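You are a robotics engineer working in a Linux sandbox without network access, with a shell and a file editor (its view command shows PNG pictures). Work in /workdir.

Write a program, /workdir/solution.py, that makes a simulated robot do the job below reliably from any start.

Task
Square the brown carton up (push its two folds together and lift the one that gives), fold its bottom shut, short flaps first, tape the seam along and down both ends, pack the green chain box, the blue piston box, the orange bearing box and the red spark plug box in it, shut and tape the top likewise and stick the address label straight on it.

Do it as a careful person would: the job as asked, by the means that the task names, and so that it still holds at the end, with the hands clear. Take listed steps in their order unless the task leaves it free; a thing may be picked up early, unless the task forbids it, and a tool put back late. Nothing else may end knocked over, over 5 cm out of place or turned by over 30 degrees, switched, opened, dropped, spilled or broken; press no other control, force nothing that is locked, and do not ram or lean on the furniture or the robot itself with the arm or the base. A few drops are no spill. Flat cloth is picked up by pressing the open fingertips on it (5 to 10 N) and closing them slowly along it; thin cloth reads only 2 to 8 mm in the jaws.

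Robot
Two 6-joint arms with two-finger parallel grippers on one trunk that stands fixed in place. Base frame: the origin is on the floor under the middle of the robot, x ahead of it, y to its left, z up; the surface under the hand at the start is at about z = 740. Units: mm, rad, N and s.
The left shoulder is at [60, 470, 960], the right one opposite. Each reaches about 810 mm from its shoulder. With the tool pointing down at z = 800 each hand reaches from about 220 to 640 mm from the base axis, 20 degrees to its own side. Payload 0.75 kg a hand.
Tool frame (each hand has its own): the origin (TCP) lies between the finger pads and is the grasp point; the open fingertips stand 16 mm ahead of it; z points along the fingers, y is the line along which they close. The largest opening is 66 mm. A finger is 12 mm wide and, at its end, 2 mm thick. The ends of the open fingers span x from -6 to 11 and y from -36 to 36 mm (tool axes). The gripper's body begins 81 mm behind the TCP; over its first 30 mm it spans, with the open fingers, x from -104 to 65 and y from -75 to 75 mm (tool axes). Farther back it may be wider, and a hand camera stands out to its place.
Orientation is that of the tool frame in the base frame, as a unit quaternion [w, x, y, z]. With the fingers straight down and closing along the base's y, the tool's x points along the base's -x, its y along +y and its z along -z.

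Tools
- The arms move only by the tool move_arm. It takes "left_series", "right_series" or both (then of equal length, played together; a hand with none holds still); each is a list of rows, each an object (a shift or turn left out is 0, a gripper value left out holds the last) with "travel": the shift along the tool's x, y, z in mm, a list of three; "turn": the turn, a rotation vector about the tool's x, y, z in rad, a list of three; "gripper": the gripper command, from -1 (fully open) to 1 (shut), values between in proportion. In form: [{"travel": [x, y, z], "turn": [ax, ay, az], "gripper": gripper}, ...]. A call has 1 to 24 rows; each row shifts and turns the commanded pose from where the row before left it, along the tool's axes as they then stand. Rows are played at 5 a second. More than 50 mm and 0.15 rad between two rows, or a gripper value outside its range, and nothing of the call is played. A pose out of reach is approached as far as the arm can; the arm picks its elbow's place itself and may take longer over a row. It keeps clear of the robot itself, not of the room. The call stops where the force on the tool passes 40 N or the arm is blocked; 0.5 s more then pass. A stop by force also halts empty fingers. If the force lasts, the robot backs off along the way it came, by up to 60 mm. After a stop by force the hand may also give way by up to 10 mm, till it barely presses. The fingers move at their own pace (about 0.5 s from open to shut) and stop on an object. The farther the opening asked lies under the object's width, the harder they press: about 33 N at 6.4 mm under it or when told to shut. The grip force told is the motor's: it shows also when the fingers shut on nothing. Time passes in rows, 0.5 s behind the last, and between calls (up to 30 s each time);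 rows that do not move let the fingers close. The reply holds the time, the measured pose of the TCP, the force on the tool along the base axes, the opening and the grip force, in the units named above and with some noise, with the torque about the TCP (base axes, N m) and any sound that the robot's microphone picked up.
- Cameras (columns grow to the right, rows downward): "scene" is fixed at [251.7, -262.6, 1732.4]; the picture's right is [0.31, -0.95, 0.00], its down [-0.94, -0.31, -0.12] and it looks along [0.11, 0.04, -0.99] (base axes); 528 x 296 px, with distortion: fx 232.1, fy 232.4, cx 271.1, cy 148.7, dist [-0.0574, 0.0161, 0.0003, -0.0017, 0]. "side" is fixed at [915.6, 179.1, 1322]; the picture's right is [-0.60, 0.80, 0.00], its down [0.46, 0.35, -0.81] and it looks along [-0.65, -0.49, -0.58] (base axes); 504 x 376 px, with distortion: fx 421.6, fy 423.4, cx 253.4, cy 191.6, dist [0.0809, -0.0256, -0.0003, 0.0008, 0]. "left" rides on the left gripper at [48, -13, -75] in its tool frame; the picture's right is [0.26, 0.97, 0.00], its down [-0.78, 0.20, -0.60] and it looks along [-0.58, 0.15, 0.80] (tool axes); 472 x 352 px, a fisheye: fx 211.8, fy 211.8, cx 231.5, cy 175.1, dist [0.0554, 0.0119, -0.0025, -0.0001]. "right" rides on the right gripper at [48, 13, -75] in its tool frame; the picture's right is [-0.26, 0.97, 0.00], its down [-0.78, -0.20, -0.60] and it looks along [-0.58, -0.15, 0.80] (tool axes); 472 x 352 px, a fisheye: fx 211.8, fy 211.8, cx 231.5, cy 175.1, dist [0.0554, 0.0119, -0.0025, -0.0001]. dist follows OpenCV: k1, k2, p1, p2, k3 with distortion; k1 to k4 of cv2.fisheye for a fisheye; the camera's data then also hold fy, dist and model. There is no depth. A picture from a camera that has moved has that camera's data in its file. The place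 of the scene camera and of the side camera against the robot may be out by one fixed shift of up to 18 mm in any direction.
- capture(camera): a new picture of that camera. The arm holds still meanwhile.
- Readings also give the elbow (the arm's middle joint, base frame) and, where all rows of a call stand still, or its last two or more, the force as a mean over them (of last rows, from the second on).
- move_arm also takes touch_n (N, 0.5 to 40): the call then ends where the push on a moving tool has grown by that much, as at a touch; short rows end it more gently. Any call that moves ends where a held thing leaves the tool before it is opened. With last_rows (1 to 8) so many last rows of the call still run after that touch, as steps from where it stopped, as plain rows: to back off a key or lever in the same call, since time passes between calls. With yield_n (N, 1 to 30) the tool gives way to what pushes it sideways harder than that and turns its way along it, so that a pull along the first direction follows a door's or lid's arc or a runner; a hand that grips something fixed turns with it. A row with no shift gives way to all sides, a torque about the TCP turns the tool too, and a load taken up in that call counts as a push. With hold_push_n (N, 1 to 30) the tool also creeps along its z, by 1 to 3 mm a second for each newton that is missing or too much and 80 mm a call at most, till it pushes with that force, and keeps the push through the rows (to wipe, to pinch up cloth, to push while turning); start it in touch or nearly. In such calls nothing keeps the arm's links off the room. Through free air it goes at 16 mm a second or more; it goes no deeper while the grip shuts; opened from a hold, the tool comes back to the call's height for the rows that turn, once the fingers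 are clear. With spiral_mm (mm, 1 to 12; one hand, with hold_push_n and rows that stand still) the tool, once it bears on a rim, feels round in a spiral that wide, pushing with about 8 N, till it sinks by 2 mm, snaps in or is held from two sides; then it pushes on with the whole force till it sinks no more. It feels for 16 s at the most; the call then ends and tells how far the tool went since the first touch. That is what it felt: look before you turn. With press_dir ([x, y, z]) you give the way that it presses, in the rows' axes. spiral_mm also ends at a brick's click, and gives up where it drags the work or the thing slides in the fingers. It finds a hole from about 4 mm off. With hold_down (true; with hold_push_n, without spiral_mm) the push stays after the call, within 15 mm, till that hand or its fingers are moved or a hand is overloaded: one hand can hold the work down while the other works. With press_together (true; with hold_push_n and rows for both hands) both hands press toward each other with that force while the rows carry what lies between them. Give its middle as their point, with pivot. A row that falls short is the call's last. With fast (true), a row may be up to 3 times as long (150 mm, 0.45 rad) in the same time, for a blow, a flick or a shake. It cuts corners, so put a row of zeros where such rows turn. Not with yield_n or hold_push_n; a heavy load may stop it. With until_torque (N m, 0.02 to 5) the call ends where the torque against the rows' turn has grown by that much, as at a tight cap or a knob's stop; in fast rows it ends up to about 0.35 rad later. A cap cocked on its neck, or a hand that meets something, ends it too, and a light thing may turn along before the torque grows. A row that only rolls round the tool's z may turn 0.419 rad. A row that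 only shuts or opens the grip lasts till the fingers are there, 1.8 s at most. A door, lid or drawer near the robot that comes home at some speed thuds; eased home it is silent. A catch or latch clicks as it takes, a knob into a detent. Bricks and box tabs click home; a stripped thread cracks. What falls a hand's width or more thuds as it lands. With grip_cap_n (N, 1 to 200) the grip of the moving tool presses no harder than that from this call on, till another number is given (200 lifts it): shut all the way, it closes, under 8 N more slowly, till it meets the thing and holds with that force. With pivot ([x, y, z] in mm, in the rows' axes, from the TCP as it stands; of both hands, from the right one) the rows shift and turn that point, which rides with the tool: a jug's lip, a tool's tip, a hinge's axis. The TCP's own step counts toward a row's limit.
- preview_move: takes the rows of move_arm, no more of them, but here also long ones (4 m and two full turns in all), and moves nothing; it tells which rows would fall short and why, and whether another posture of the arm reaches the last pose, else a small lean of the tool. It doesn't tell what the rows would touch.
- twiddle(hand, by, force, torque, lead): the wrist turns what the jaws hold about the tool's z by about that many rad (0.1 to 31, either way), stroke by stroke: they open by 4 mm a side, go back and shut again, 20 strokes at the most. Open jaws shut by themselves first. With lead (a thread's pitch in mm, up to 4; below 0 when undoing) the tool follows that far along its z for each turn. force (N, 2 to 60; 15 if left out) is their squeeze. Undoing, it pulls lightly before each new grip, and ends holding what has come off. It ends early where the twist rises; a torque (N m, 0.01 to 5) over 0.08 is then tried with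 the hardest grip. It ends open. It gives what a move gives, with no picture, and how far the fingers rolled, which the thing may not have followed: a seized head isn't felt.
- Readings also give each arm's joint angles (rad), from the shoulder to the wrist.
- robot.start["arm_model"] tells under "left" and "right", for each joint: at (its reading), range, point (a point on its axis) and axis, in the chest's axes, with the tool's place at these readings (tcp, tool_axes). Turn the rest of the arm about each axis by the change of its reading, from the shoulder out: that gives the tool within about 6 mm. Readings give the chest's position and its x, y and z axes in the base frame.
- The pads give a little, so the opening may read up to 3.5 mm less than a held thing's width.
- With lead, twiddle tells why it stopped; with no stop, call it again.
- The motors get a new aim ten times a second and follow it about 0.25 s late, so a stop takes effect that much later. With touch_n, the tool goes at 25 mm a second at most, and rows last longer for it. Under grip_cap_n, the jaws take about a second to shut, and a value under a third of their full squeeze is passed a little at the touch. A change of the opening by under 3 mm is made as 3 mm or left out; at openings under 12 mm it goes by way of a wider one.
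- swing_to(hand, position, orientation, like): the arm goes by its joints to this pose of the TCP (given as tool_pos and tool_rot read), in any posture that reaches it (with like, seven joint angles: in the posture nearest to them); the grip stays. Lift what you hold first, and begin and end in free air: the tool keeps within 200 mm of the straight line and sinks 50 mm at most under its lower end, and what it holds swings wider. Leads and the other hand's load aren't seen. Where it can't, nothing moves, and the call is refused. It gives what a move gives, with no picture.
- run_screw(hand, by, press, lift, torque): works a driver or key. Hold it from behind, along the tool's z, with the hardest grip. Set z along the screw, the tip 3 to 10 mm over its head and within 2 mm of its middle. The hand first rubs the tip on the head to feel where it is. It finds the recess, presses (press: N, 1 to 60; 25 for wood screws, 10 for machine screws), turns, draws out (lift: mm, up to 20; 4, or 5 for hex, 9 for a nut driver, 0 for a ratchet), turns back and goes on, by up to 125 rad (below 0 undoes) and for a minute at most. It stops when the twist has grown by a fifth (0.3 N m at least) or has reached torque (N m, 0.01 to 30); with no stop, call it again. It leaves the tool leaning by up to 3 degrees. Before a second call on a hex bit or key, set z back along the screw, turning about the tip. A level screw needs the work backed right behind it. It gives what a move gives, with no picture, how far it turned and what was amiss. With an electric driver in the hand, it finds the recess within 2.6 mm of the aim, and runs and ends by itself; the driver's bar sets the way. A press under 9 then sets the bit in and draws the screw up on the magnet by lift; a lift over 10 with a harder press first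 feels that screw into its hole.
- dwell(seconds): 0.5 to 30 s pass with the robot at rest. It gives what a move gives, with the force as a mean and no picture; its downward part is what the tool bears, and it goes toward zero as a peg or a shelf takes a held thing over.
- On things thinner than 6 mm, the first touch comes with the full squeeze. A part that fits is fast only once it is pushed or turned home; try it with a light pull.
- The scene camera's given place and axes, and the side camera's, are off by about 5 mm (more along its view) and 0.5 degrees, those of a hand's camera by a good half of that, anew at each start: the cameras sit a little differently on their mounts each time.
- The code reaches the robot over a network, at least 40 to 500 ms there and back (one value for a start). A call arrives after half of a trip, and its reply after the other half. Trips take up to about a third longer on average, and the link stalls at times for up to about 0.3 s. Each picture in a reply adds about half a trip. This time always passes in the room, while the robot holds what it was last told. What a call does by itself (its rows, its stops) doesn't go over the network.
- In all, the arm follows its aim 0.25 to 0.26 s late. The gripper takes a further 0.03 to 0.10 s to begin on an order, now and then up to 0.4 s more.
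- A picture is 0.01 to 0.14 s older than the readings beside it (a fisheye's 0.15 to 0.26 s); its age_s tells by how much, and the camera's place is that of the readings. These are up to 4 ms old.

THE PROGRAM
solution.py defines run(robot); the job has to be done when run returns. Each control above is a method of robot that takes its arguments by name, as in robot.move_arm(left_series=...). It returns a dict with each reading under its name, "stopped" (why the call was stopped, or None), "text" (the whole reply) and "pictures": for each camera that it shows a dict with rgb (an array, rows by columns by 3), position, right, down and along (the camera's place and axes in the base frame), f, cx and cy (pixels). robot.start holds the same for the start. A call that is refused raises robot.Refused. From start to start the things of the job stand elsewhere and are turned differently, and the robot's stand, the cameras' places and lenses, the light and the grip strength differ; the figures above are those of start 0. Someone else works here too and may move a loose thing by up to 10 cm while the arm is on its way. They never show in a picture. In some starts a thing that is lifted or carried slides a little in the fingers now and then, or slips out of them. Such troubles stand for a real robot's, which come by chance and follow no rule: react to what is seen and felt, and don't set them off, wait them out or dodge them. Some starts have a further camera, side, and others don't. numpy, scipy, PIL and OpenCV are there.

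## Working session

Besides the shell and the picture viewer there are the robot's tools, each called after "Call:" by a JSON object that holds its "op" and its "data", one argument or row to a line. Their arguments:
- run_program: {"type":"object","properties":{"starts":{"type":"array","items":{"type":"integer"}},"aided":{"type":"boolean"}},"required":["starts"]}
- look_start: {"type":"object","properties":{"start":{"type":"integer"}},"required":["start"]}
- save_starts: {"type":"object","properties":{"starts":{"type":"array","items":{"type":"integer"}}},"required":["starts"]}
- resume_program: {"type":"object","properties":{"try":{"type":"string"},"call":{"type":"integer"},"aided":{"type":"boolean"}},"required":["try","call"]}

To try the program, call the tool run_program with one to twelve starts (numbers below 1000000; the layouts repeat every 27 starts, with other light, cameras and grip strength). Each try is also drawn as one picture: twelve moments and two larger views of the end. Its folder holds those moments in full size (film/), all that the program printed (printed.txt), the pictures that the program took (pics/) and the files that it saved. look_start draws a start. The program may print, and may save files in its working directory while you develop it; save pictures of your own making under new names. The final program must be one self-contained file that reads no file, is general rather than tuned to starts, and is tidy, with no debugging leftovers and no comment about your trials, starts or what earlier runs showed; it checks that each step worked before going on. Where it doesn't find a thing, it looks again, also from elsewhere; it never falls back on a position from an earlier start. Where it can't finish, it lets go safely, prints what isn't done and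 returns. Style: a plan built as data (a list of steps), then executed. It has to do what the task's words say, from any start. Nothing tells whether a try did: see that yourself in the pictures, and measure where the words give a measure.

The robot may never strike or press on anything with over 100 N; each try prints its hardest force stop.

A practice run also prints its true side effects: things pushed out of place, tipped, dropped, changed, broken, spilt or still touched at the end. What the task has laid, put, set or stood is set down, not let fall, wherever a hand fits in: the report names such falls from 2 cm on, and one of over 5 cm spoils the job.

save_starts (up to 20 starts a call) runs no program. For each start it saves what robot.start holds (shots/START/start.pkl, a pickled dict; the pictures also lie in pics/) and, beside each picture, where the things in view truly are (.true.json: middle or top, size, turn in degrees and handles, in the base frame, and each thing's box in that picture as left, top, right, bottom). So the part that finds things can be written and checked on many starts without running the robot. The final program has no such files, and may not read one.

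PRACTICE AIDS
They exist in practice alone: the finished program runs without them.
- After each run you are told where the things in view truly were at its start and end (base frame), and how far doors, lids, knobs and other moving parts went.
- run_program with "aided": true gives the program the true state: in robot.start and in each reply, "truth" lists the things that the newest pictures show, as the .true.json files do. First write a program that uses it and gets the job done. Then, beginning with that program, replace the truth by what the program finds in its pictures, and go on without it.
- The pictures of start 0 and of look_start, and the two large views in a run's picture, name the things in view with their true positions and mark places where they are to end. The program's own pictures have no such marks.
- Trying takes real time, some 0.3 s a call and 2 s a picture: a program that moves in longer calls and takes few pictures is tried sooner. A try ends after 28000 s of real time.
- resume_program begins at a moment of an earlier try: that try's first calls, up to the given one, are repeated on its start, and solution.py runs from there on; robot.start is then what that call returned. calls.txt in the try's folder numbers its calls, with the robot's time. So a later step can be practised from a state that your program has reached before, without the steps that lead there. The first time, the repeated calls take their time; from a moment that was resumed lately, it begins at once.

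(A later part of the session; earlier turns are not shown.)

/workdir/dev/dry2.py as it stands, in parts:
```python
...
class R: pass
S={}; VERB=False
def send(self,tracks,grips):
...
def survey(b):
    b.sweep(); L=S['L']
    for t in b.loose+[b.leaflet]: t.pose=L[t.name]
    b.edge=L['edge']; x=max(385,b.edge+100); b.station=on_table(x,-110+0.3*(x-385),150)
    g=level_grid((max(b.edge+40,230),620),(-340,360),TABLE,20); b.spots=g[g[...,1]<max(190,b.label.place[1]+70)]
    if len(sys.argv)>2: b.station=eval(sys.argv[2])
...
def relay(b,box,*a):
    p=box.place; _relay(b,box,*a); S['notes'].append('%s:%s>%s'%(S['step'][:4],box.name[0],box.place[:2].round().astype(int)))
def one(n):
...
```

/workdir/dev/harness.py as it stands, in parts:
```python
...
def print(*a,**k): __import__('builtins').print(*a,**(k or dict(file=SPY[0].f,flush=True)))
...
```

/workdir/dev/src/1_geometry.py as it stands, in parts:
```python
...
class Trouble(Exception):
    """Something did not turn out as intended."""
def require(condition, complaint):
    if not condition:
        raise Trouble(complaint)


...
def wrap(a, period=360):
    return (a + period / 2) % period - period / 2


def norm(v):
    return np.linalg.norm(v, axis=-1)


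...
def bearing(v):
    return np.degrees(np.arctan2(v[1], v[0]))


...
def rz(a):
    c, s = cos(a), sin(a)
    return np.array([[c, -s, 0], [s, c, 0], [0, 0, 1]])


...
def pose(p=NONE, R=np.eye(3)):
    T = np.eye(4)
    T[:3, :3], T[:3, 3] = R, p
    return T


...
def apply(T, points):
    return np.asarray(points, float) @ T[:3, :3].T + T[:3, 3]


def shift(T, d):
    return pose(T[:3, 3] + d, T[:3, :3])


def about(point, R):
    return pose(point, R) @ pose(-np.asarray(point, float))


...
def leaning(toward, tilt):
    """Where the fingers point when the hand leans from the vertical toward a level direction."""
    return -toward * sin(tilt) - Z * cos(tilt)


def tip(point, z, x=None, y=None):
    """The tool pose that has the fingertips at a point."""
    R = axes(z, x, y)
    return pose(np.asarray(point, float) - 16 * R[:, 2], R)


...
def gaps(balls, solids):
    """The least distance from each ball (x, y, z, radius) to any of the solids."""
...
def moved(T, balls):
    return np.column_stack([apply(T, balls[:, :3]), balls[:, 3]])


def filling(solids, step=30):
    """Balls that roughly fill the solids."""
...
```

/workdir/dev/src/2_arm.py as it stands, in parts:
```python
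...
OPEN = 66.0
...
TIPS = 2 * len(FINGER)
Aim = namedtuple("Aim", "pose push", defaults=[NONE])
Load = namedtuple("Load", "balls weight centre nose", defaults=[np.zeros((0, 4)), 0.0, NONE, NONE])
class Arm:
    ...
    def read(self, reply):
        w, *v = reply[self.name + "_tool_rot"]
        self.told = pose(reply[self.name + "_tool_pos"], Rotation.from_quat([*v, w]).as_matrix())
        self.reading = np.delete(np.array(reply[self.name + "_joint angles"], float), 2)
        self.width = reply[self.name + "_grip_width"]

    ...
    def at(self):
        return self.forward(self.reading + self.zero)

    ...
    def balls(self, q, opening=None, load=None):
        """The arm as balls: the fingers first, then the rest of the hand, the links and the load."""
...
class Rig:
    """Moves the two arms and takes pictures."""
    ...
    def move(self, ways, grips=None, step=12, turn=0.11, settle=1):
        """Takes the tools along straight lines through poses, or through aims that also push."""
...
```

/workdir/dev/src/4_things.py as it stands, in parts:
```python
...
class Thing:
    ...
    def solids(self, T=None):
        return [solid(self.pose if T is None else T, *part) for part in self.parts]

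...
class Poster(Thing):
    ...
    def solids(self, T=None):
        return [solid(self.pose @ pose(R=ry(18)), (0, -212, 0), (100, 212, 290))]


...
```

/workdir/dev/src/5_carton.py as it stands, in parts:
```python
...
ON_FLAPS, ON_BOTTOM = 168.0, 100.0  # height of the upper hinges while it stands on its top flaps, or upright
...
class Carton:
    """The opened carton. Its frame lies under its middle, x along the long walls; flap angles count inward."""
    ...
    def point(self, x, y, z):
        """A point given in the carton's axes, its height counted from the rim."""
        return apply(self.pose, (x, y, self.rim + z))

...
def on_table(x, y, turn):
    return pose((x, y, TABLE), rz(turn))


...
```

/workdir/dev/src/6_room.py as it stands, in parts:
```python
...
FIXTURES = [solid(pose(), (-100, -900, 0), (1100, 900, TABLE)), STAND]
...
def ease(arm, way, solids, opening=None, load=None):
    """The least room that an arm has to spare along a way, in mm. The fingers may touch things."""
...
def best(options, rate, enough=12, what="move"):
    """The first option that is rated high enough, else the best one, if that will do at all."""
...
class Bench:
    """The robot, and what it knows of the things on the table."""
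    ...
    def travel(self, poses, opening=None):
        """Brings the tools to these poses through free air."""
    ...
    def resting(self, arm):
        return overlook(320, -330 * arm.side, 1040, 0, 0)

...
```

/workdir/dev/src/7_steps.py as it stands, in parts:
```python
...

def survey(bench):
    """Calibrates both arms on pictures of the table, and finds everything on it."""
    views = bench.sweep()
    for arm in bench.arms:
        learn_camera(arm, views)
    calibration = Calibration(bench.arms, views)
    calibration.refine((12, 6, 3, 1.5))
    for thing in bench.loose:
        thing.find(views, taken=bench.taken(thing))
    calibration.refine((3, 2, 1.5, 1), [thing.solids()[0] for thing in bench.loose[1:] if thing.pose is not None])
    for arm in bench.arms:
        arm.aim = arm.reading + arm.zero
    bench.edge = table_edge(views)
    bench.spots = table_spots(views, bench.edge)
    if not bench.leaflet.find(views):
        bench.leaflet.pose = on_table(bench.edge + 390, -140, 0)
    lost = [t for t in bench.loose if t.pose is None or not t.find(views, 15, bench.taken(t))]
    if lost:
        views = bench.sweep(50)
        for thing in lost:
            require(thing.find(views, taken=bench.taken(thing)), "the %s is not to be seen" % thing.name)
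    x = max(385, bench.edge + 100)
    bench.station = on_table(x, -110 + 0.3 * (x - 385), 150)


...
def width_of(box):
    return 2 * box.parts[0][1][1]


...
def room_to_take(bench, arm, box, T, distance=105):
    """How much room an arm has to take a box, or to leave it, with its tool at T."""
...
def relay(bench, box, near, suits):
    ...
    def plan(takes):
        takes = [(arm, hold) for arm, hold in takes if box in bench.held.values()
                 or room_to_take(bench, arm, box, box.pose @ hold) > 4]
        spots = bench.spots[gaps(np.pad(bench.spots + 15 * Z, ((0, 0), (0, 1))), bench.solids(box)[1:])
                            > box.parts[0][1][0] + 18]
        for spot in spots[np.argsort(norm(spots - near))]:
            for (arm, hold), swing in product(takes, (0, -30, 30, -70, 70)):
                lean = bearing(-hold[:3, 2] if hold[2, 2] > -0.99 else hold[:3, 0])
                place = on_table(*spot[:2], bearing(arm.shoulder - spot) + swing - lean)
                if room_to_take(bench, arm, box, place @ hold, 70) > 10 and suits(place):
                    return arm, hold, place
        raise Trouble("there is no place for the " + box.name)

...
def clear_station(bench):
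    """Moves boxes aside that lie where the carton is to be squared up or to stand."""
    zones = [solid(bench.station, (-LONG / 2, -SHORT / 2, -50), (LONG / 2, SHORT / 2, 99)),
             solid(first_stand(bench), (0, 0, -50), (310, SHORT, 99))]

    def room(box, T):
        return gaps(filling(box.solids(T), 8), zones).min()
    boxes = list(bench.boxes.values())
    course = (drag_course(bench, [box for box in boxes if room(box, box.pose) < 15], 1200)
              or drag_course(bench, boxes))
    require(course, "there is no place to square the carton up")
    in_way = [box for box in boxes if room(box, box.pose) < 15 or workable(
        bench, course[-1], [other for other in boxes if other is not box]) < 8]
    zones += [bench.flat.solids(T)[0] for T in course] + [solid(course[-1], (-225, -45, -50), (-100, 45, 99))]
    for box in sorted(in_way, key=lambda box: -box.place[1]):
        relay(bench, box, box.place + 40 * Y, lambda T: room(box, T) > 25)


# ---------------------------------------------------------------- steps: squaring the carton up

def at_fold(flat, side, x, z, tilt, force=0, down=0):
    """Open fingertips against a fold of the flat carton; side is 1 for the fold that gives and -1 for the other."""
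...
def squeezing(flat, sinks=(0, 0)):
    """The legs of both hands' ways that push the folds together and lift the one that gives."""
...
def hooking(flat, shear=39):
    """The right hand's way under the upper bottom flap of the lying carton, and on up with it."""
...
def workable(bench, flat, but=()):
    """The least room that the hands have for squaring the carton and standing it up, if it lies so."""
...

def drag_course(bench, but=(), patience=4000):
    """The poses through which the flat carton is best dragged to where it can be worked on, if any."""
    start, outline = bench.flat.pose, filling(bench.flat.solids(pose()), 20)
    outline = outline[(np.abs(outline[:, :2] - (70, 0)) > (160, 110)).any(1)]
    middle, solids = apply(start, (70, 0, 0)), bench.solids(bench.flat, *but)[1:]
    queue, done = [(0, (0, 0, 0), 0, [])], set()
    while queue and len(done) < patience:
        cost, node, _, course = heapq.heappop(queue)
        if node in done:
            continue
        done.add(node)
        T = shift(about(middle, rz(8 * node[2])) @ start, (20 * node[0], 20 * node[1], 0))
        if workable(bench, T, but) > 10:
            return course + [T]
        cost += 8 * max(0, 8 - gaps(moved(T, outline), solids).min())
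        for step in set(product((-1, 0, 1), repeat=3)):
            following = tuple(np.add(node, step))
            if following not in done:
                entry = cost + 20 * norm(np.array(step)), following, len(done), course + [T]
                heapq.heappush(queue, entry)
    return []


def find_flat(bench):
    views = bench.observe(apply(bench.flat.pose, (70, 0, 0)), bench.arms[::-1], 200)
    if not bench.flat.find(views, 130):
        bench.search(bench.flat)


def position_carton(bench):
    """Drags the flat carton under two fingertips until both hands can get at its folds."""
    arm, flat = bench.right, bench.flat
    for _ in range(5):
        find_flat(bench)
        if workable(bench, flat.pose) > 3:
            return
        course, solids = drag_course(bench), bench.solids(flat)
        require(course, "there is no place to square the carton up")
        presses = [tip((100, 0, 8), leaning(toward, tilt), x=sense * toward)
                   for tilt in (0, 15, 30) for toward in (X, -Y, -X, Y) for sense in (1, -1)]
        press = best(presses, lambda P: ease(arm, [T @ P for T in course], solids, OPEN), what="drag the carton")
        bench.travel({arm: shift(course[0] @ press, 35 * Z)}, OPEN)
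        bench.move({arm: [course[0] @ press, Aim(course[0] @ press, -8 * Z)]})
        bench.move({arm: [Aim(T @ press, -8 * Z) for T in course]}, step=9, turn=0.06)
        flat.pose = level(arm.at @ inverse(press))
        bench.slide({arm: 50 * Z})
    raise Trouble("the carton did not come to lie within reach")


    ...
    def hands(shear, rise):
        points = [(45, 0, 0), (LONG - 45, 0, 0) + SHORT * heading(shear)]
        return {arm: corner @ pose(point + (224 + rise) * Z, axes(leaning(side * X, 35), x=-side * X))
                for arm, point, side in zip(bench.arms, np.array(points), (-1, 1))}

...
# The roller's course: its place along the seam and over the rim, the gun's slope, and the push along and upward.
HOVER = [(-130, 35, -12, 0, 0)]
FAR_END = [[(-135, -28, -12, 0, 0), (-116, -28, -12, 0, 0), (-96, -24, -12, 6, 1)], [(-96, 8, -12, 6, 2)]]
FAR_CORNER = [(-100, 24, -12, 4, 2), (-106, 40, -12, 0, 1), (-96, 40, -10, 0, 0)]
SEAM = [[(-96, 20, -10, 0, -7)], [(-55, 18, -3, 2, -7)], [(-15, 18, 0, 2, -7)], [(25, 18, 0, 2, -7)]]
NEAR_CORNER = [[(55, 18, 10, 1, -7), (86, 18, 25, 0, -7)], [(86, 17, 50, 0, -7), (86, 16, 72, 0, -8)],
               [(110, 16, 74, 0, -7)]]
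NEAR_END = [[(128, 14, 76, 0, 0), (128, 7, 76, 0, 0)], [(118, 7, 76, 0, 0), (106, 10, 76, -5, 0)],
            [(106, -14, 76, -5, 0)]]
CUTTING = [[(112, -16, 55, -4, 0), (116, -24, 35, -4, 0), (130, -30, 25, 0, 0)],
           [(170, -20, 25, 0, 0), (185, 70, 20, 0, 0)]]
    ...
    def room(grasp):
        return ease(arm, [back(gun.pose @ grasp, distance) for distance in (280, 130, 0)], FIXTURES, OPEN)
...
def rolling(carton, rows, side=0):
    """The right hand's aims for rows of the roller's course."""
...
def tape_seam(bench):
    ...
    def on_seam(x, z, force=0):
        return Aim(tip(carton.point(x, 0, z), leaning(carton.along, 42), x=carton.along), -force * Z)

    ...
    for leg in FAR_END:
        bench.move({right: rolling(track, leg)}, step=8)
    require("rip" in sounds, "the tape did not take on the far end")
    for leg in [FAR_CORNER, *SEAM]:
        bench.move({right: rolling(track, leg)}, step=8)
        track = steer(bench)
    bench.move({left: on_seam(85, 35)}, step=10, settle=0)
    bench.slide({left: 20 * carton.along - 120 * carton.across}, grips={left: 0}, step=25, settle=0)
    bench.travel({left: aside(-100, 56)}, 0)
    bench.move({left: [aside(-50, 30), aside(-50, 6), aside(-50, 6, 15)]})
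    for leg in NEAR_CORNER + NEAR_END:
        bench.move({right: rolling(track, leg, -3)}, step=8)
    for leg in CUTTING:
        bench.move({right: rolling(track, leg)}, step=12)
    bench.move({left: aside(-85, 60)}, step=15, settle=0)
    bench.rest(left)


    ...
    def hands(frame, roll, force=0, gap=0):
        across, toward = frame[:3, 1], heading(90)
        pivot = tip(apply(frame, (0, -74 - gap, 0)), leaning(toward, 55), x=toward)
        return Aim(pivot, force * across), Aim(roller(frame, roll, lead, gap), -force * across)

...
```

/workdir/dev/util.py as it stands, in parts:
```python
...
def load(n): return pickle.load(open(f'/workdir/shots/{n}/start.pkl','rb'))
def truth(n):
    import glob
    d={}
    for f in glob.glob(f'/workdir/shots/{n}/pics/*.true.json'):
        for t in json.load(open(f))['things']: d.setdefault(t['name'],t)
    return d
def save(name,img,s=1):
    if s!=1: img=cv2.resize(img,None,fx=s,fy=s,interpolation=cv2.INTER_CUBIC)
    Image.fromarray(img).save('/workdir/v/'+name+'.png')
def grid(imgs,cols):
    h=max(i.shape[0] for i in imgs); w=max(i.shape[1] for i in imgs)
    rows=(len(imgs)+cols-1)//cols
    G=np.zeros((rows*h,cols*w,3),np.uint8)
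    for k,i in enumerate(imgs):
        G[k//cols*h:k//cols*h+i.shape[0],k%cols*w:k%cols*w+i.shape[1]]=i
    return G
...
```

```bash
cd /workdir/dev; cat > map.py <<'E'
import sys; A=eval(sys.argv[1]); sys.argv=['x']
import dry2,util,cv2,numpy as np
from dry2 import *
dry2.VERB=True
def px(p): return (int((520-p[1])*0.62),int((780-p[0])*0.62))
def poly(im,T,h,c):
    P=[px(apply(T,(a*h[0],b*h[1],0))) for a,b in ((1,1),(1,-1),(-1,-1),(-1,1))]; cv2.polylines(im,[np.array(P)],True,c,1)
def pic(n):
    one(n); b=S['b']; im=np.full((420,740,3),255,np.uint8); L=S['L']
    for p in b.spots: cv2.circle(im,px(p),1,(200,200,200),-1)
    cv2.line(im,px((b.edge,520)),px((b.edge,-700)),(0,0,0)); cv2.line(im,px((170,520)),px((170,-700)),(150,150,150))
    for x in range(200,800,100): cv2.putText(im,str(x),px((x,515)),0,0.35,(0,0,0))
    for y in range(-600,500,100): cv2.putText(im,str(y),px((120,y)),0,0.35,(0,0,0))
    col={'g':(0,160,0),'b':(0,0,255),'o':(255,140,0),'r':(255,0,0),'f':(140,80,20),'t':(160,0,160),'a':(0,0,0),'l':(0,160,160)}
    for t in [b.gun,b.label,b.flat,*b.boxes.values()]:
        for T,h in t.solids(): poly(im,T,h,col[t.name[0]])
        if not np.allclose(t.pose,L[t.name]): cv2.line(im,px(t.place),px(L[t.name][:3,3]),col[t.name[0]])
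    poly(im,b.leaflet.pose,(2,212),col['l']); poly(im,b.station,(101,72),(180,180,255))
    if b.carton: poly(im,b.carton.pose,(101,72),(100,100,100))
    cv2.putText(im,str(n),(700,20),0,0.6,(0,0,0)); return im
from multiprocessing import Pool
util.save('a',util.grid(Pool(2).map(pic,A,1),2))
E
python map.py "[0,4,16,20]" | cut -c1-300
```

```text
4 e228 39s/27s    clea:g>[408 240] FAIL clear a place to work: there is no place for the blue piston box @['clear_station:136', 'relay:47', 'relay:105']
0 e177 83s/34s    clea:o>[430  60] clea:g>[250 140] clea:b>[530 -40] FAIL bring the flat carton within reach: there is no place to square the carton up @['position_carton:229']
20 e342 21s/2s    FAIL clear a place to work: there is no place for the red spark plug box @['clear_station:136', 'relay:47', 'relay:105']
16 e186 472s/30s  room 5 square the carto r  clea:r>[390 180] clea:b>[530  60] clea:o>[550 -20] flat [ 318. -179.] -86>[378. -79.] -86 FAIL pack the orange bearing box: there is no free way for the arm @['pack:627', 'relay:47', 'relay:106', 'pick:70', 'approach:37']
```

View /workdir/v/a.png

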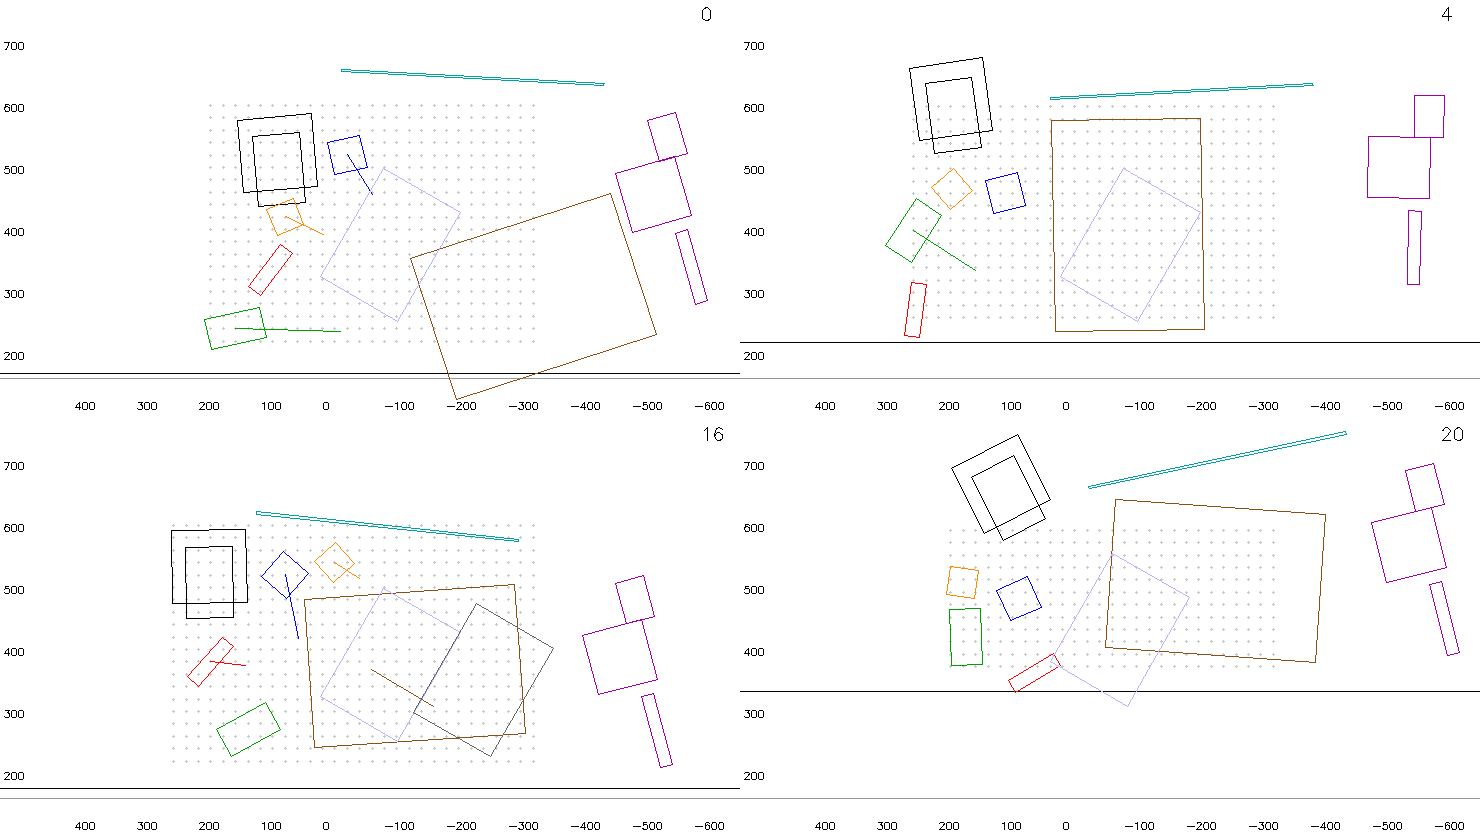

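```bash
cd /workdir/dev; cat mklay.py | head -40; python - <<'E'
import util,cv2,numpy as np
ims=[]
for n in (0,4,16,20):
    ims.append(cv2.resize(util.load(n)['pictures']['scene']['rgb'],None,fx=1.4,fy=1.4))
util.save('a',util.grid(ims,2))
for n in range(27):
    t=util.truth(n); print(n,[(k[:9],[int(x) for x in v.get('centre',v.get('top'))[:2]]) for k,v in t.items() if 'carton' not in k and 'box' not in k and 'gun' not in k and 'address' not in k])
E
```

```text
from off import *
import pickle
class SV(View):
    def __init__(s,p):
        s.pose=camera_pose(p); s.eye=s.pose[:3,3]; s.p=p
        logs=np.log(cv2.GaussianBlur(np.asarray(p['rgb'],np.float32),(0,0),0.5)+8)
        s.tones=np.dstack([logs[...,0]-logs[...,1],logs[...,2]-logs[...,1],logs.mean(2)]); s.known={}
        s.free=np.full(logs.shape[:2],255,np.uint8); s.arm=type('A',(),{})()
        t=sample(s.tones,s.project(level_grid((370,560),(-600,300),TABLE,8))).reshape(-1,3); s.arm.table_tones=np.median(t[t[:,0]>.1],0)
    def project(s,P):
        Q=(P-s.eye)@s.pose[:3,:3]; m=Q[...,:2]/Q[...,2:]; r=(m*m).sum(-1,keepdims=True); k=s.p['dist']
        return m*(1+k[0]*r+k[1]*r*r)*[s.p['f'],s.p['fy']]+[s.p['cx'],s.p['cy']]
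L={}
for n in range(27):
    v=SV(util.load(n)['pictures']['scene']); tr=util.truth(n); d={}
    for r in glob.glob('../runs/048*'):
        if int(r.split('start')[1])%27==n:
            for p in util.dump(r)['pics']: tr.update(p['truth'])
    T=lambda t,dy=0:on_table(*t['centre'][:2],t['yaw']+dy)
    for k in BOXES: d[k]=T(tr[k])
    man={6:(432,-205,-100),11:(478,-150,-100),12:(425,-150,-110),21:(440,-150,-90)}
    d['flat carton']=T(tr['brown carton']) if 'brown carton' in tr else on_table(*man[n])
    for th,k,dy in((tape_gun(),'red tape gun',0),(address_label(),'address label',90)):
        if k in tr: d[th.name]=T(tr[k],dy)
        else:
            th.least=-9; th.edged=None
            if k=='red tape gun': th.haunt=((350,560),(-600,-420)); th.turns=np.arange(-20,21,5)
            th.find([v]); d[th.name]=th.pose
    p=poster(); p.least=-9; p.find([v]); d['leaflet']=p.pose
    g=level_grid((150,460),(-300,400),TABLE,3); f=np.percentile(from_above([v],['foreign'],g)['foreign']*0+np.clip(sample(v.looks('foreign'),v.project(g)),0,1),25,axis=1)
    d['edge']=g[np.argmax(np.cumsum(f-.5)),0,0]; L[n]=d
    print(n,d['edge'],*['%s %s %.0f'%(k[:3],d[k][:2,3].round(),bearing(d[k][:3,0])) for k in ('tape gun','address label','leaflet')])
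pickle.dump(L,open('lay.pkl','wb'))
0 [('label fee', [533, 72])]
1 []
2 []
3 []
4 []
5 [('label fee', [541, 165])]
6 [('leaflet', [765, -274]), ('white lin', [385, 410])]
7 [('label fee', [597, 253])]
8 [('label fee', [626, 220])]
9 [('label fee', [531, 239])]
10 [('white lin', [435, 460])]
11 [('label fee', [637, 228])]
12 [('white lin', [385, 460])]
13 [('label fee', [575, 102])]
14 [('label fee', [588, 211])]
15 [('leaflet', [648, -198])]
16 [('label fee', [544, 182])]
17 [('label fee', [568, 217])]
18 [('label fee', [535, 150])]
19 [('label fee', [576, 220])]
20 [('label fee', [678, 98]), ('white lin', [485, 410])]
21 []
22 []
23 [('label fee', [626, 170])]
24 [('label fee', [555, 187])]
25 [('leaflet', [701, -269])]
26 [('label fee', [560, 241])]
```

View /workdir/v/a.png

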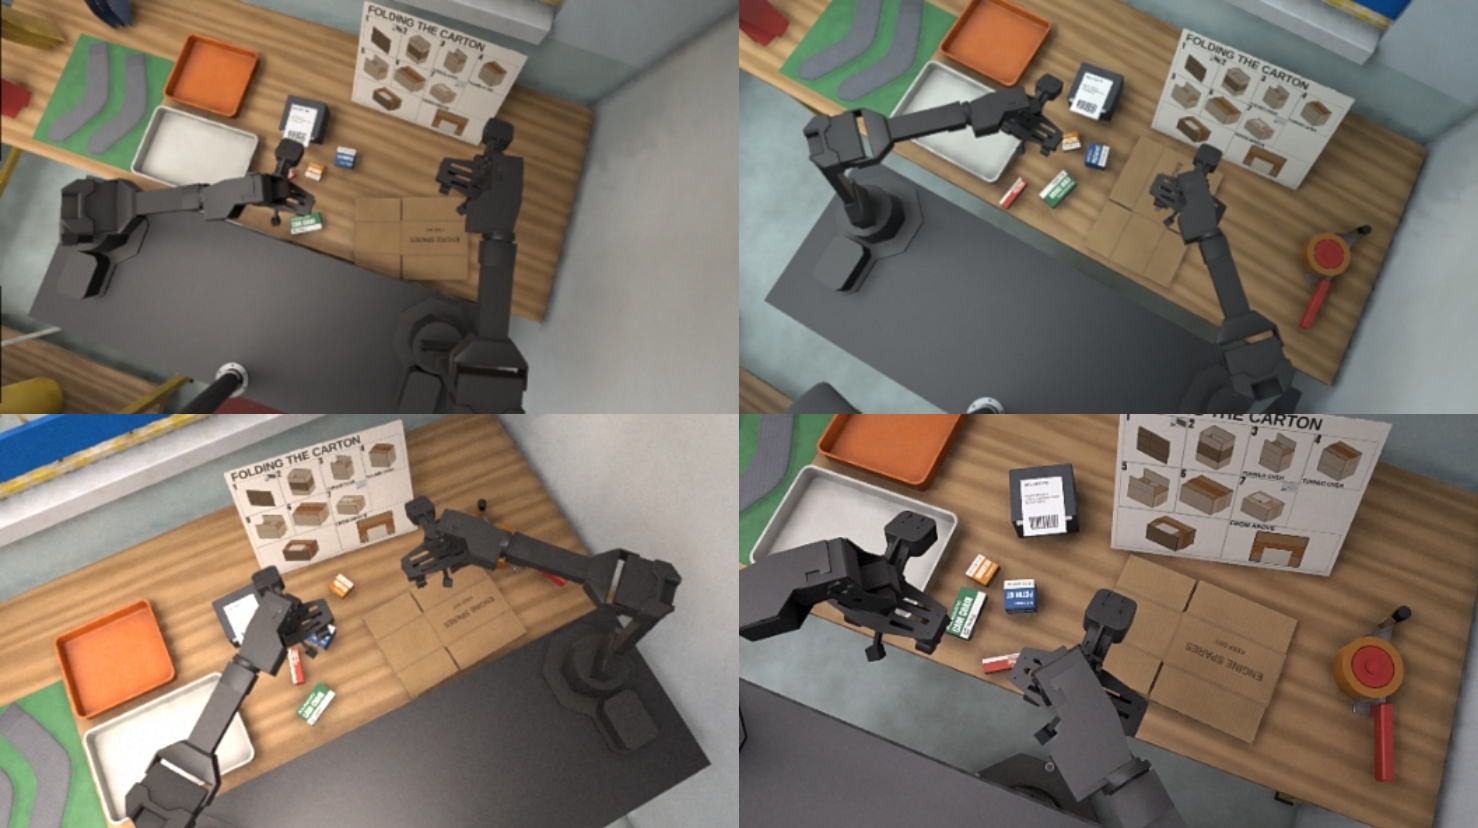

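```bash
cd /workdir; cat > dev/ed.py <<'E'
class F:
    def __init__(s,n):
        import glob; s.p=glob.glob('/workdir/dev/src/%s*'%n)[0] if isinstance(n,int) else n; s.s=open(s.p).read()
    def rep(s,a,b,all=False):
        assert a in s.s,a
        s.s=s.s.replace(a,b) if all else s.s.replace(a,b,1); open(s.p,'w').write(s.s)
    def cut(s,a,b,new):
        i=s.s.index(a); j=s.s.index(b,i) if b else len(s.s); s.s=s.s[:i]+new+s.s[j:]; open(s.p,'w').write(s.s)
E
cd dev; python - <<'E'
from ed import F
f=F(7)
f.cut('''        spots = bench.spots[gaps(''','''        raise Trouble("there is no place for the''','''        solids = bench.solids(box)[1:]
        spots = bench.spots[gaps(np.pad(bench.spots + 15 * Z, ((0, 0), (0, 1))), solids) > width_of(box) / 2 + 14]
        for spot in spots[np.argsort(norm(spots - near))]:
            for (arm, hold), swing in product(takes, (0, -30, 30, -70, 70)):
                lean = bearing(-hold[:3, 2] if hold[2, 2] > -0.99 else hold[:3, 0])
                place = on_table(*spot[:2], bearing(arm.shoulder - spot) + swing - lean)
                if (gaps(filling(box.solids(place), 14), solids).min() > 16
                        and room_to_take(bench, arm, box, place @ hold) > 10 and suits(place)):
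                    return arm, hold, place
''')
f.cut('''    boxes = list(bench.boxes.values())
    course =''','''

# ---------------------------------------------------------------- steps: squaring''','''
    def aside(box, T):
        old, box.pose = box.pose, T
        free = room(box, T) > 20 and box not in obstructing(bench, course[-1], [box], bench.boxes.values())
        box.pose = old
        return free
    boxes = list(bench.boxes.values())
    in_way = [box for box in boxes if room(box, box.pose) < 12]
    others = [box for box in boxes if box not in in_way]
    course = drag_course(bench, in_way, others)
    in_way += obstructing(bench, course[-1], others, boxes)
    zones += [bench.flat.solids(T)[0] for T in course]
    for box in sorted(in_way, key=lambda box: -box.place[1]):
        relay(bench, box, box.place + 60 * Y - 30 * X, lambda T: aside(box, T))
''')
f.cut("def drag_course","def find_flat",'''def obstructing(bench, flat, suspects, boxes):
    """Those of the suspects that, of all the boxes alone on the table, would be in the way of the hands."""
    return [box for box in suspects if workable(bench, flat, [other for other in boxes if other is not box]) < 10]


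def drag_course(bench, gone=(), movable=()):
    """The cheapest course on which to drag the flat carton to where it can be worked on. Moving a box costs, too."""
    start, outline = bench.flat.pose, filling(bench.flat.solids(pose()), 20)
    outline = outline[(np.abs(outline[:, :2] - (70, 0)) > (160, 110)).any(1)]
    middle, solids = apply(start, (70, 0, 0)), bench.solids(bench.flat, *gone)[1:]

    def askew(node):
        return max(0, abs(wrap(bench.flat.turn + 8 * node[2] + 88)) - 20)
    queue, done, boxes = [(0, (0, 0, 0), 0, [])], set(), [*gone, *movable]
    while queue and len(done) < 9000:
        cost, node, _, course = heapq.heappop(queue)
        if not node:
            return course
        if node in done:
            continue
        done.add(node)
        T = shift(about(middle, rz(8 * node[2])) @ start, (20 * node[0], 20 * node[1], 0))
        if not askew(node) and workable(bench, T, boxes) >= 10:
            extra = 120 * len(obstructing(bench, T, movable, boxes))
            heapq.heappush(queue, (cost + extra, (), len(done), course + [T]))
        cost += 8 * max(0, 8 - gaps(moved(T, outline), solids).min()) - 2.5 * askew(node)
        for step in product((-1, 0, 1), repeat=3):
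            following = tuple(np.add(node, step))
            if following not in done:
                entry = cost + 20 * norm(np.array(step)) + 2.5 * askew(following), following, len(done), course + [T]
                heapq.heappush(queue, entry)
    raise Trouble("there is no place to square the carton up")


''')
f.rep('''        require(course, "there is no place to square the carton up")
''','')
f.rep('''        bench.travel({arm: shift(course[0] @ press, 35 * Z)}, OPEN)''','''        bench.travel({arm: shift(course[0] @ press, 35 * Z), bench.left: bench.resting(bench.left)}, OPEN)''')
f=F('/workdir/dev/dry2.py')
f.rep("g[...,1]<max(190,b.label.place[1]+70)","g[...,1]<max(190,max(t.place[1] for t in b.boxes.values())-10)")
E
timeout 570 python dry2.py "range(27)" 2>&1 | sort -n | cut -c1-230
```

```text
0 e177 32s/7s    FAIL clear a place to work: there is no place for the red spark plug box @['clear_station:142', 'relay:47', 'relay:108']
1 e204 34s/2s    FAIL clear a place to work: there is no place for the green chain box @['clear_station:142', 'relay:47', 'relay:108']
2 e168 31s/26s    FAIL clear a place to work: there is no place for the blue piston box @['clear_station:142', 'relay:47', 'relay:108']
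3 e279 835s/12s   
4 e228 836s/9s   
5 e165 819s/9s   
6 e222 31s/2s    FAIL clear a place to work: there is no place for the green chain box @['clear_station:142', 'relay:47', 'relay:108']
7 e225 834s/7s   
8 e279 825s/8s   
9 e174 30s/6s    FAIL clear a place to work: there is no place for the red spark plug box @['clear_station:142', 'relay:47', 'relay:108']
10 e285 833s/14s   
11 e279 30s/1s    FAIL clear a place to work: there is no place for the green chain box @['clear_station:142', 'relay:47', 'relay:108']
12 e150 31s/14s    FAIL clear a place to work: there is no place for the blue piston box @['clear_station:142', 'relay:47', 'relay:108']
13 e183 32s/2s    FAIL clear a place to work: there is no place for the blue piston box @['clear_station:142', 'relay:47', 'relay:108']
14 e183 35s/24s    FAIL clear a place to work: there is no place for the blue piston box @['clear_station:142', 'relay:47', 'relay:108']
15 e165 36s/15s   {'clear a place tol': 5} FAIL clear a place to work: there is no place for the blue piston box @['clear_station:142', 'relay:47', 'relay:108']
16 e186 32s/5s    FAIL clear a place to work: there is no place for the red spark plug box @['clear_station:142', 'relay:47', 'relay:108']
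17 e195 829s/7s   
18 e177 34s/2s    FAIL clear a place to work: there is no place for the green chain box @['clear_station:142', 'relay:47', 'relay:108']
19 e225 813s/7s  room 2 square the carto r 
20 e342 31s/1s    FAIL clear a place to work: there is no place for the red spark plug box @['clear_station:142', 'relay:47', 'relay:108']
21 e273 31s/5s    FAIL clear a place to work: there is no place for the green chain box @['clear_station:142', 'relay:47', 'relay:108']
22 e225 30s/24s    FAIL clear a place to work: there is no place for the blue piston box @['clear_station:142', 'relay:47', 'relay:108']
23 e273 837s/7s  room 3 square the carto r 
24 e171 32s/10s    FAIL clear a place to work: there is no place for the green chain box @['clear_station:142', 'relay:47', 'relay:108']
25 e201 30s/6s    FAIL clear a place to work: there is no place for the orange bearing box @['clear_station:142', 'relay:47', 'relay:108']
26 e195 31s/10s    FAIL clear a place to work: there is no place for the blue piston box @['clear_station:142', 'relay:47', 'relay:108']
```

```bash
cd /workdir/dev; python - <<'E'
from ed import F
f=F(7)
f.rep("def workable(bench, flat, but=()):","def workable(bench, flat, solids):")
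f.rep("    solids, legs = bench.solids(bench.flat, *but), sum(squeezing(flat), [])\n","    legs = sum(squeezing(flat), [])\n")
f.rep("legs[-1][0]], solids, OPEN)","legs[-1][0]], solids, OPEN, Load())")
f.rep("(0, 1, 3, 10)], solids, OPEN)","(0, 1, 3, 10)], solids, OPEN, Load())")
f.rep("sum(hooking(flat), []), solids, OPEN)","sum(hooking(flat), []), solids, OPEN, Load())")
f.cut("def obstructing","def drag_course",'''def obstructs(bench, flat, box, T=None):
    """Whether a box would be in the way of the hands that square the carton up."""
    return workable(bench, flat, FIXTURES + box.solids(T)) < 10


''')
f.rep("    queue, done, boxes = [(0, (0, 0, 0), 0, [])], set(), [*gone, *movable]\n","    queue, done, fixed = [(0, (0, 0, 0), 0, [])], set(), bench.solids(bench.flat, *gone, *movable)\n")
f.rep("workable(bench, T, boxes) >= 10","workable(bench, T, fixed) >= 10")
f.rep("120 * len(obstructing(bench, T, movable, boxes))","120 * sum(obstructs(bench, T, box) for box in movable)")
f.rep("workable(bench, flat.pose) > 3","workable(bench, flat.pose, bench.solids(flat)) > 3")
f.cut('''
    def aside(box, T):''','''    boxes = list''','')
f.rep("in_way += obstructing(bench, course[-1], others, boxes)","in_way += [box for box in others if obstructs(bench, course[-1], box)]")
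f.rep("lambda T: aside(box, T))","\n              lambda T: room(box, T) > 20 and not obstructs(bench, course[-1], box, T))")
f.rep("30 * X, \n","30 * X,\n")
E
timeout 570 python dry2.py "range(27)" 2>&1 | sort -n | cut -c1-230
```

```text
0 e177 915s/37s  room 3 square the carto r 
1 e204 852s/9s  room 2 square the carto r {'pack the orange l': 4}
2 e168 860s/34s   
3 e279 835s/11s   
4 e228 836s/9s   
5 e165 819s/9s   
6 e222 831s/8s  room -11 pack the orange  l 
7 e225 834s/9s   
8 e279 825s/9s   
9 e174 858s/12s   
10 e285 833s/15s   
11 e279 838s/7s   
12 e150 858s/16s  room 5 pack the orange  l 
13 e183 845s/6s  room 3 square the carto r 
14 e183 870s/23s   
15 e165 870s/14s  room 4 square the carto l {'clear a place tol': 5}
16 e186 900s/16s  room 5 square the carto r 
17 e195 829s/5s   
18 e177 865s/5s   
19 e225 813s/5s  room 2 square the carto r 
20 e342 238s/2s    FAIL tape the bottom seam: a pose is out of reach @['tape_seam:492']
21 e273 853s/7s   
22 e225 830s/18s   
23 e273 837s/5s  room 3 square the carto r 
24 e171 905s/13s  room 5 square the carto l 
25 e201 899s/35s  room 1 square the carto r {'clear a place tol': 5}
26 e195 873s/10s   
```

```bash
cd /workdir/dev; sed -n 492p src/7_steps.py; cat > t8.py <<'E'
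import sys; sys.argv=['x']
from dry2 import *
r=R(); r.start=util.load(20); b=Bench(r)
for e in (177,285,320,342,350):
  x=max(385,e+100)
  for st in ([(x, -110+0.3*(x-385),150)] if e<330 else [(x, -110+0.3*(x-385),150),(x-10,-110,150),(x,-115,150),(x-10,-100,145),(x-10,-100,140)]):
   for rim in (ON_FLAPS,ON_BOTTOM):
    c=Carton(on_table(*st),rim=rim,long=90,short=90)
    def res(arm,w): return int(ease(arm,w,FIXTURES[1:],None,Load()))
    on=lambda x,z:tip(c.point(x, 0, z), leaning(c.along, 42), x=c.along)
    tw=rz(25)@-c.across
    print(e,st,rim,[res(b.right,rolling(c,l)) for l in [HOVER,*FAR_END,FAR_CORNER,*SEAM,*NEAR_CORNER,*NEAR_END,*CUTTING]],res(b.left,[on(70,90),on(70,8)]),res(b.left,[tip(c.point(-30, y, z), leaning(tw, 50), x=-tw) for y,z in((-100,56),(-50,6))]))
E
python t8.py
```

```text
    bench.travel({right: rolling(carton, HOVER)})
177 (385, -110.0, 150) 168.0 [20, 50, 54, 30, 52, 86, 99, 99, 99, 99, 93, 81, 85, 69, 99, 68] 74 48
177 (385, -110.0, 150) 100.0 [55, 79, 88, 67, 88, 99, 99, 99, 93, 50, 41, 22, 22, 1, 82, 99] 58 48
285 (385, -110.0, 150) 168.0 [20, 50, 54, 30, 52, 86, 99, 99, 99, 99, 93, 81, 85, 69, 99, 68] 74 48
285 (385, -110.0, 150) 100.0 [55, 79, 88, 67, 88, 99, 99, 99, 93, 50, 41, 22, 22, 1, 82, 99] 58 48
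320 (420, -99.5, 150) 168.0 [-99, 17, 23, -99, 21, 58, 79, 91, 99, 99, 92, 80, 84, 69, 99, 58] 73 27
320 (420, -99.5, 150) 100.0 [23, 45, 55, 35, 55, 95, 99, 99, 95, 50, 41, 22, 22, 1, 83, 99] 76 36
342 (442, -92.9, 150) 168.0 [-99, -99, 3, -99, 2, 40, 62, 74, 92, 99, 91, 79, 82, 69, 99, 51] 71 14
342 (442, -92.9, 150) 100.0 [2, 23, 34, 14, 35, 76, 99, 99, 97, 50, 41, 22, 22, 1, 87, 93] 73 24
342 (432, -110, 150) 168.0 [-99, 9, 16, -99, 15, 53, 76, 89, 99, 99, 98, 86, 90, 69, 99, 65] 60 12
342 (432, -110, 150) 100.0 [15, 36, 48, 27, 48, 90, 99, 99, 94, 50, 41, 22, 22, 1, 86, 99] 75 21
342 (442, -115, 150) 168.0 [-99, 2, 9, -99, 8, 48, 71, 85, 99, 99, 99, 90, 90, 69, 99, 67] 52 -99
342 (442, -115, 150) 100.0 [7, 28, 40, 20, 41, 85, 99, 99, 94, 50, 41, 22, 22, 1, 87, 99] 71 10
342 (432, -100, 145) 168.0 [-99, 27, 31, 8, 28, 60, 78, 87, 95, 85, 69, 56, 64, 65, 87, 37] 78 -99
342 (432, -100, 145) 100.0 [32, 55, 63, 43, 63, 98, 99, 99, 99, 50, 41, 22, 22, 1, 88, 79] 62 9
342 (432, -100, 140) 168.0 [18, 48, 48, 26, 45, 71, 83, 88, 78, 51, 33, 20, 28, 38, 56, 17] 69 -99
342 (432, -100, 140) 100.0 [53, 77, 82, 62, 80, 99, 99, 99, 99, 50, 38, 21, 22, 1, 72, 56] 48 -99
350 (450, -90.5, 150) 168.0 [-99, -99, -99, -99, -99, 33, 55, 68, 87, 99, 90, 79, 82, 69, 99, 48] 70 9
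350 (450, -90.5, 150) 100.0 [-99, 15, 27, 7, 27, 69, 93, 99, 98, 50, 41, 22, 22, 1, 89, 90] 71 20
350 (440, -110, 150) 168.0 [-99, 2, 9, -99, 8, 48, 71, 84, 99, 99, 99, 87, 90, 69, 99, 64] 57 6
350 (440, -110, 150) 100.0 [8, 29, 41, 21, 41, 84, 99, 99, 95, 50, 41, 22, 22, 1, 87, 99] 74 15
350 (450, -115, 150) 168.0 [-99, -99, 2, -99, -99, 42, 66, 80, 99, 99, 99, 90, 90, 69, 99, 66] 49 -99
350 (450, -115, 150) 100.0 [-99, 21, 33, 13, 34, 78, 99, 99, 95, 50, 41, 22, 22, 1, 89, 99] 70 1
350 (440, -100, 145) 168.0 [-99, 20, 24, 2, 22, 55, 72, 82, 92, 86, 70, 57, 65, 66, 88, 36] 75 -99
350 (440, -100, 145) 100.0 [26, 48, 56, 37, 56, 92, 99, 99, 99, 50, 41, 22, 22, 1, 89, 77] 61 2
350 (440, -100, 140) 168.0 [11, 41, 42, 19, 39, 65, 78, 84, 76, 51, 34, 20, 28, 39, 56, 15] 69 -99
350 (440, -100, 140) 100.0 [46, 70, 75, 55, 74, 99, 99, 99, 99, 50, 38, 21, 22, 1, 72, 55] 48 -99
```

```bash
cd /workdir/dev; python - <<'E'
from ed import F
f=F(7)
f.rep('''    x = max(385, bench.edge + 100)
    bench.station = on_table(x, -110 + 0.3 * (x - 385), 150)
''','''    bench.station = station_at(bench.edge)
''')
f.rep('''def survey(bench):''','''def station_at(edge):
    """Where the carton is to stand so that both arms reach it, if the table's front edge lies so far off."""
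    beyond = max(0, edge - 292)
    return on_table(385 + beyond, -110 + 0.35 * beyond, 150 - 0.14 * beyond)


def survey(bench):''')
f.rep("HOVER = [(-130, 35, -12, 0, 0)]","HOVER = [(-128, 28, -12, 0, 0)]")
f.rep("aside(-100, 56)}, 0)","aside(-85, 50)}, 0)")
f.rep("aside(-85, 60)}, step=15","aside(-85, 50)}, step=15")
f=F('/workdir/dev/dry2.py')
f.rep("x=max(385,b.edge+100); b.station=on_table(x,-110+0.3*(x-385),150)","b.edge+=EXTRA; b.station=station_at(b.edge)")
f.rep("VERB=False","VERB=False; EXTRA=0")
E
python - <<'E'
import sys; sys.argv=['x']
import dry2
dry2.VERB=True
for e in (0,10,-25):
    dry2.EXTRA=e; dry2.one(20); print({k:int(v) for k,v in dry2.S['res'].items() if v<14})
dry2.EXTRA=0
dry2.one(6); dry2.one(1)
E
```

```text
20 e342 267s/2s    clea:r>[382  80] flat [ 525. -177.] -94>[ 466. -158.] -78 FAIL tape the bottom seam: a pose is out of reach @['tape_seam:509']
{'square the carton upl': 10, 'spread the bottom long flapsl': 8, 'spread the bottom long flapsr': 11, 'fold the bottom short flapsl': 9, 'fold the bottom long flapsl': 9, 'tape the bottom seamr': 7}
20 e352 273s/2s   {'tape the bottom r': 3} clea:r>[392  80] flat [ 525. -177.] -94>[ 466. -158.] -78 FAIL tape the bottom seam: a pose is out of reach @['tape_seam:509']
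{'square the carton upl': 10, 'spread the bottom long flapsl': 8, 'spread the bottom long flapsr': 8, 'fold the bottom short flapsl': 8, 'fold the bottom long flapsl': 8, 'tape the bottom seamr': 3}
20 e317 846s/5s   {'pack the green cr': 3} clea:r>[357 100] flat [ 525. -177.] -94>[ 466. -158.] -78 pack:o>[417 -40] pack:b>[417 -40] pack:g>[417 -40] pack:r>[417 -40]
{'square the carton upl': 10, 'fold the bottom short flapsl': 11, 'pack the green chain boxr': 3, 'stick the address label onl': 7}
6 e222 834s/5s  room -11 pack the orange  l  clea:g>[262  60] flat [ 432. -205.] -100>[ 393. -164.] -84 pack:o>[382 -60] pack:b>[382 -40] pack:r>[382 -40]
1 e204 855s/6s  room 2 square the carto r {'pack the orange l': 4} clea:g>[304  40] flat [ 442. -186.] -87>[ 402. -166.] -87 pack:o>[384 -60] pack:b>[384 -40] pack:r>[384 -40]
```

```bash
cd /workdir/dev; python - <<'E'
from ed import F
f=F(7)
f.cut("    def aside(y, z, force=0):","    bench.travel({left: on_seam(70, 90)}",'''    def aside(toward):
        return [Aim(tip(carton.point(-30, y, z), leaning(toward, 50), x=-toward), -force * Z)
                for y, z, force in ((-80, 50, 0), (-50, 30, 0), (-50, 6, 0), (-50, 6, 15))]
    pressing = best([aside(rz(swing) @ -carton.across) for swing in (25, 32, 39, 46, 53)],
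                    lambda way: ease(left, way, FIXTURES), what="hold the carton")
''')
f.cut("    bench.travel({left: aside(-85, 50)}, 0)","    for leg in NEAR_CORNER",'''    bench.travel({left: pressing[0]}, 0)
    bench.move({left: pressing[1:]})
''')
f.rep("bench.move({left: aside(-85, 50)}, step=15","bench.move({left: pressing[0]}, step=15")
E
python - <<'E'
import sys; sys.argv=['x']
import dry2
dry2.VERB=True
for e in (0,10):
    dry2.EXTRA=e; dry2.one(20); print({k:int(v) for k,v in dry2.S['res'].items() if v<14})
dry2.EXTRA=0
from dry2 import *
send0=Rig.send
def send(self,tracks,grips):
    r=S['room'][0]; send0(self,tracks,grips)
    if S['room'][0]<min(r,0):
        b=S['b']; a=b.left
        for t in [b.label,*b.boxes.values()]:
            g=np.array([gaps(a.balls(x[0])[TIPS:len(a.balls(x[0]))-len(a.load.balls)],t.solids()) for x in tracks[a]])
            print(t.name,t.place,g.min(),np.unravel_index(g.argmin(),g.shape),len(g),a.at[:3,3],a.at[:3,2]*100)
        print([x.name for x in traceback.extract_stack()][3:])
Rig.send=send
dry2.one(6)
E
```

```text
20 e342 541s/9s    clea:r>[382  80] flat [ 525. -177.] -94>[ 466. -158.] -78 pack:o>[422 -20] pack:b>[422 -20] pack:g>[422 -20] FAIL pack the green chain box: there is no free way for the arm @['pack:652']
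{'square the carton upl': 10, 'spread the bottom long flapsl': 8, 'spread the bottom long flapsr': 11, 'fold the bottom short flapsl': 9, 'fold the bottom long flapsl': 9, 'tape the bottom seamr': 7}
20 e352 512s/13s   {'tape the bottom r': 3} clea:r>[392  80] flat [ 525. -177.] -94>[ 466. -158.] -78 pack:o>[412 -20] pack:b>[412 -20] FAIL pack the blue piston box: there is no free way for the arm @['pack:652']
{'square the carton upl': 10, 'spread the bottom long flapsl': 8, 'spread the bottom long flapsr': 8, 'fold the bottom short flapsl': 8, 'fold the bottom long flapsl': 8, 'tape the bottom seamr': 3, 'put the tape gun back after the bottomr': 13, 'spread the top long flapsl': 8, 'spread the top long flapsr': 12}
address label [551. 175. 740.] 121.39847281807289 (np.int64(5), np.int64(9)) 7 [379.9 -43.8 753.7] [  3.6 -34.  -94. ]
green chain box [262.  60. 740.] 67.35355237988567 (np.int64(5), np.int64(10)) 7 [379.9 -43.8 753.7] [  3.6 -34.  -94. ]
blue piston box [419.  93. 740.] 34.866848670926046 (np.int64(5), np.int64(10)) 7 [379.9 -43.8 753.7] [  3.6 -34.  -94. ]
orange bearing box [573.  -6. 740.] 117.315758588016 (np.int64(5), np.int64(9)) 7 [379.9 -43.8 753.7] [  3.6 -34.  -94. ]
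red spark plug box [480.  19. 740.] 58.267774438569674 (np.int64(5), np.int64(9)) 7 [379.9 -43.8 753.7] [  3.6 -34.  -94. ]
['move', 'play', 'send']
address label [551. 175. 740.] -8.211902743591303 (np.int64(3), np.int64(10)) 4 [557.1  31.6 794.5] [ 26.1 -61.6 -74.3]
green chain box [262.  60. 740.] 181.72981366124702 (np.int64(3), np.int64(5)) 4 [557.1  31.6 794.5] [ 26.1 -61.6 -74.3]
blue piston box [419.  93. 740.] 60.723652577536285 (np.int64(3), np.int64(5)) 4 [557.1  31.6 794.5] [ 26.1 -61.6 -74.3]
orange bearing box [573.  -6. 740.] 105.92408436404405 (np.int64(3), np.int64(10)) 4 [557.1  31.6 794.5] [ 26.1 -61.6 -74.3]
red spark plug box [480.  19. 740.] 77.7823198956353 (np.int64(3), np.int64(10)) 4 [557.1  31.6 794.5] [ 26.1 -61.6 -74.3]
['relay', 'relay', 'pick', 'move', 'play', 'send']
address label [551. 175. 740.] -10.93950962882964 (np.int64(1), np.int64(10)) 7 [568.8   3.9 761.1] [ 26.1 -61.6 -74.3]
green chain box [262.  60. 740.] 174.87384432057613 (np.int64(5), np.int64(5)) 7 [568.8   3.9 761.1] [ 26.1 -61.6 -74.3]
blue piston box [419.  93. 740.] 40.95462906459083 (np.int64(5), np.int64(5)) 7 [568.8   3.9 761.1] [ 26.1 -61.6 -74.3]
orange bearing box [573.  -6. 740.] 63.87619670164747 (np.int64(5), np.int64(10)) 7 [568.8   3.9 761.1] [ 26.1 -61.6 -74.3]
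red spark plug box [480.  19. 740.] 37.69460858907213 (np.int64(5), np.int64(10)) 7 [568.8   3.9 761.1] [ 26.1 -61.6 -74.3]
['relay', 'relay', 'pick', 'move', 'play', 'send']
6 e222 834s/6s  room -11 pack the orange  l  clea:g>[262  60] flat [ 432. -205.] -100>[ 393. -164.] -84 pack:o>[382 -60] pack:b>[382 -40] pack:r>[382 -40]
```

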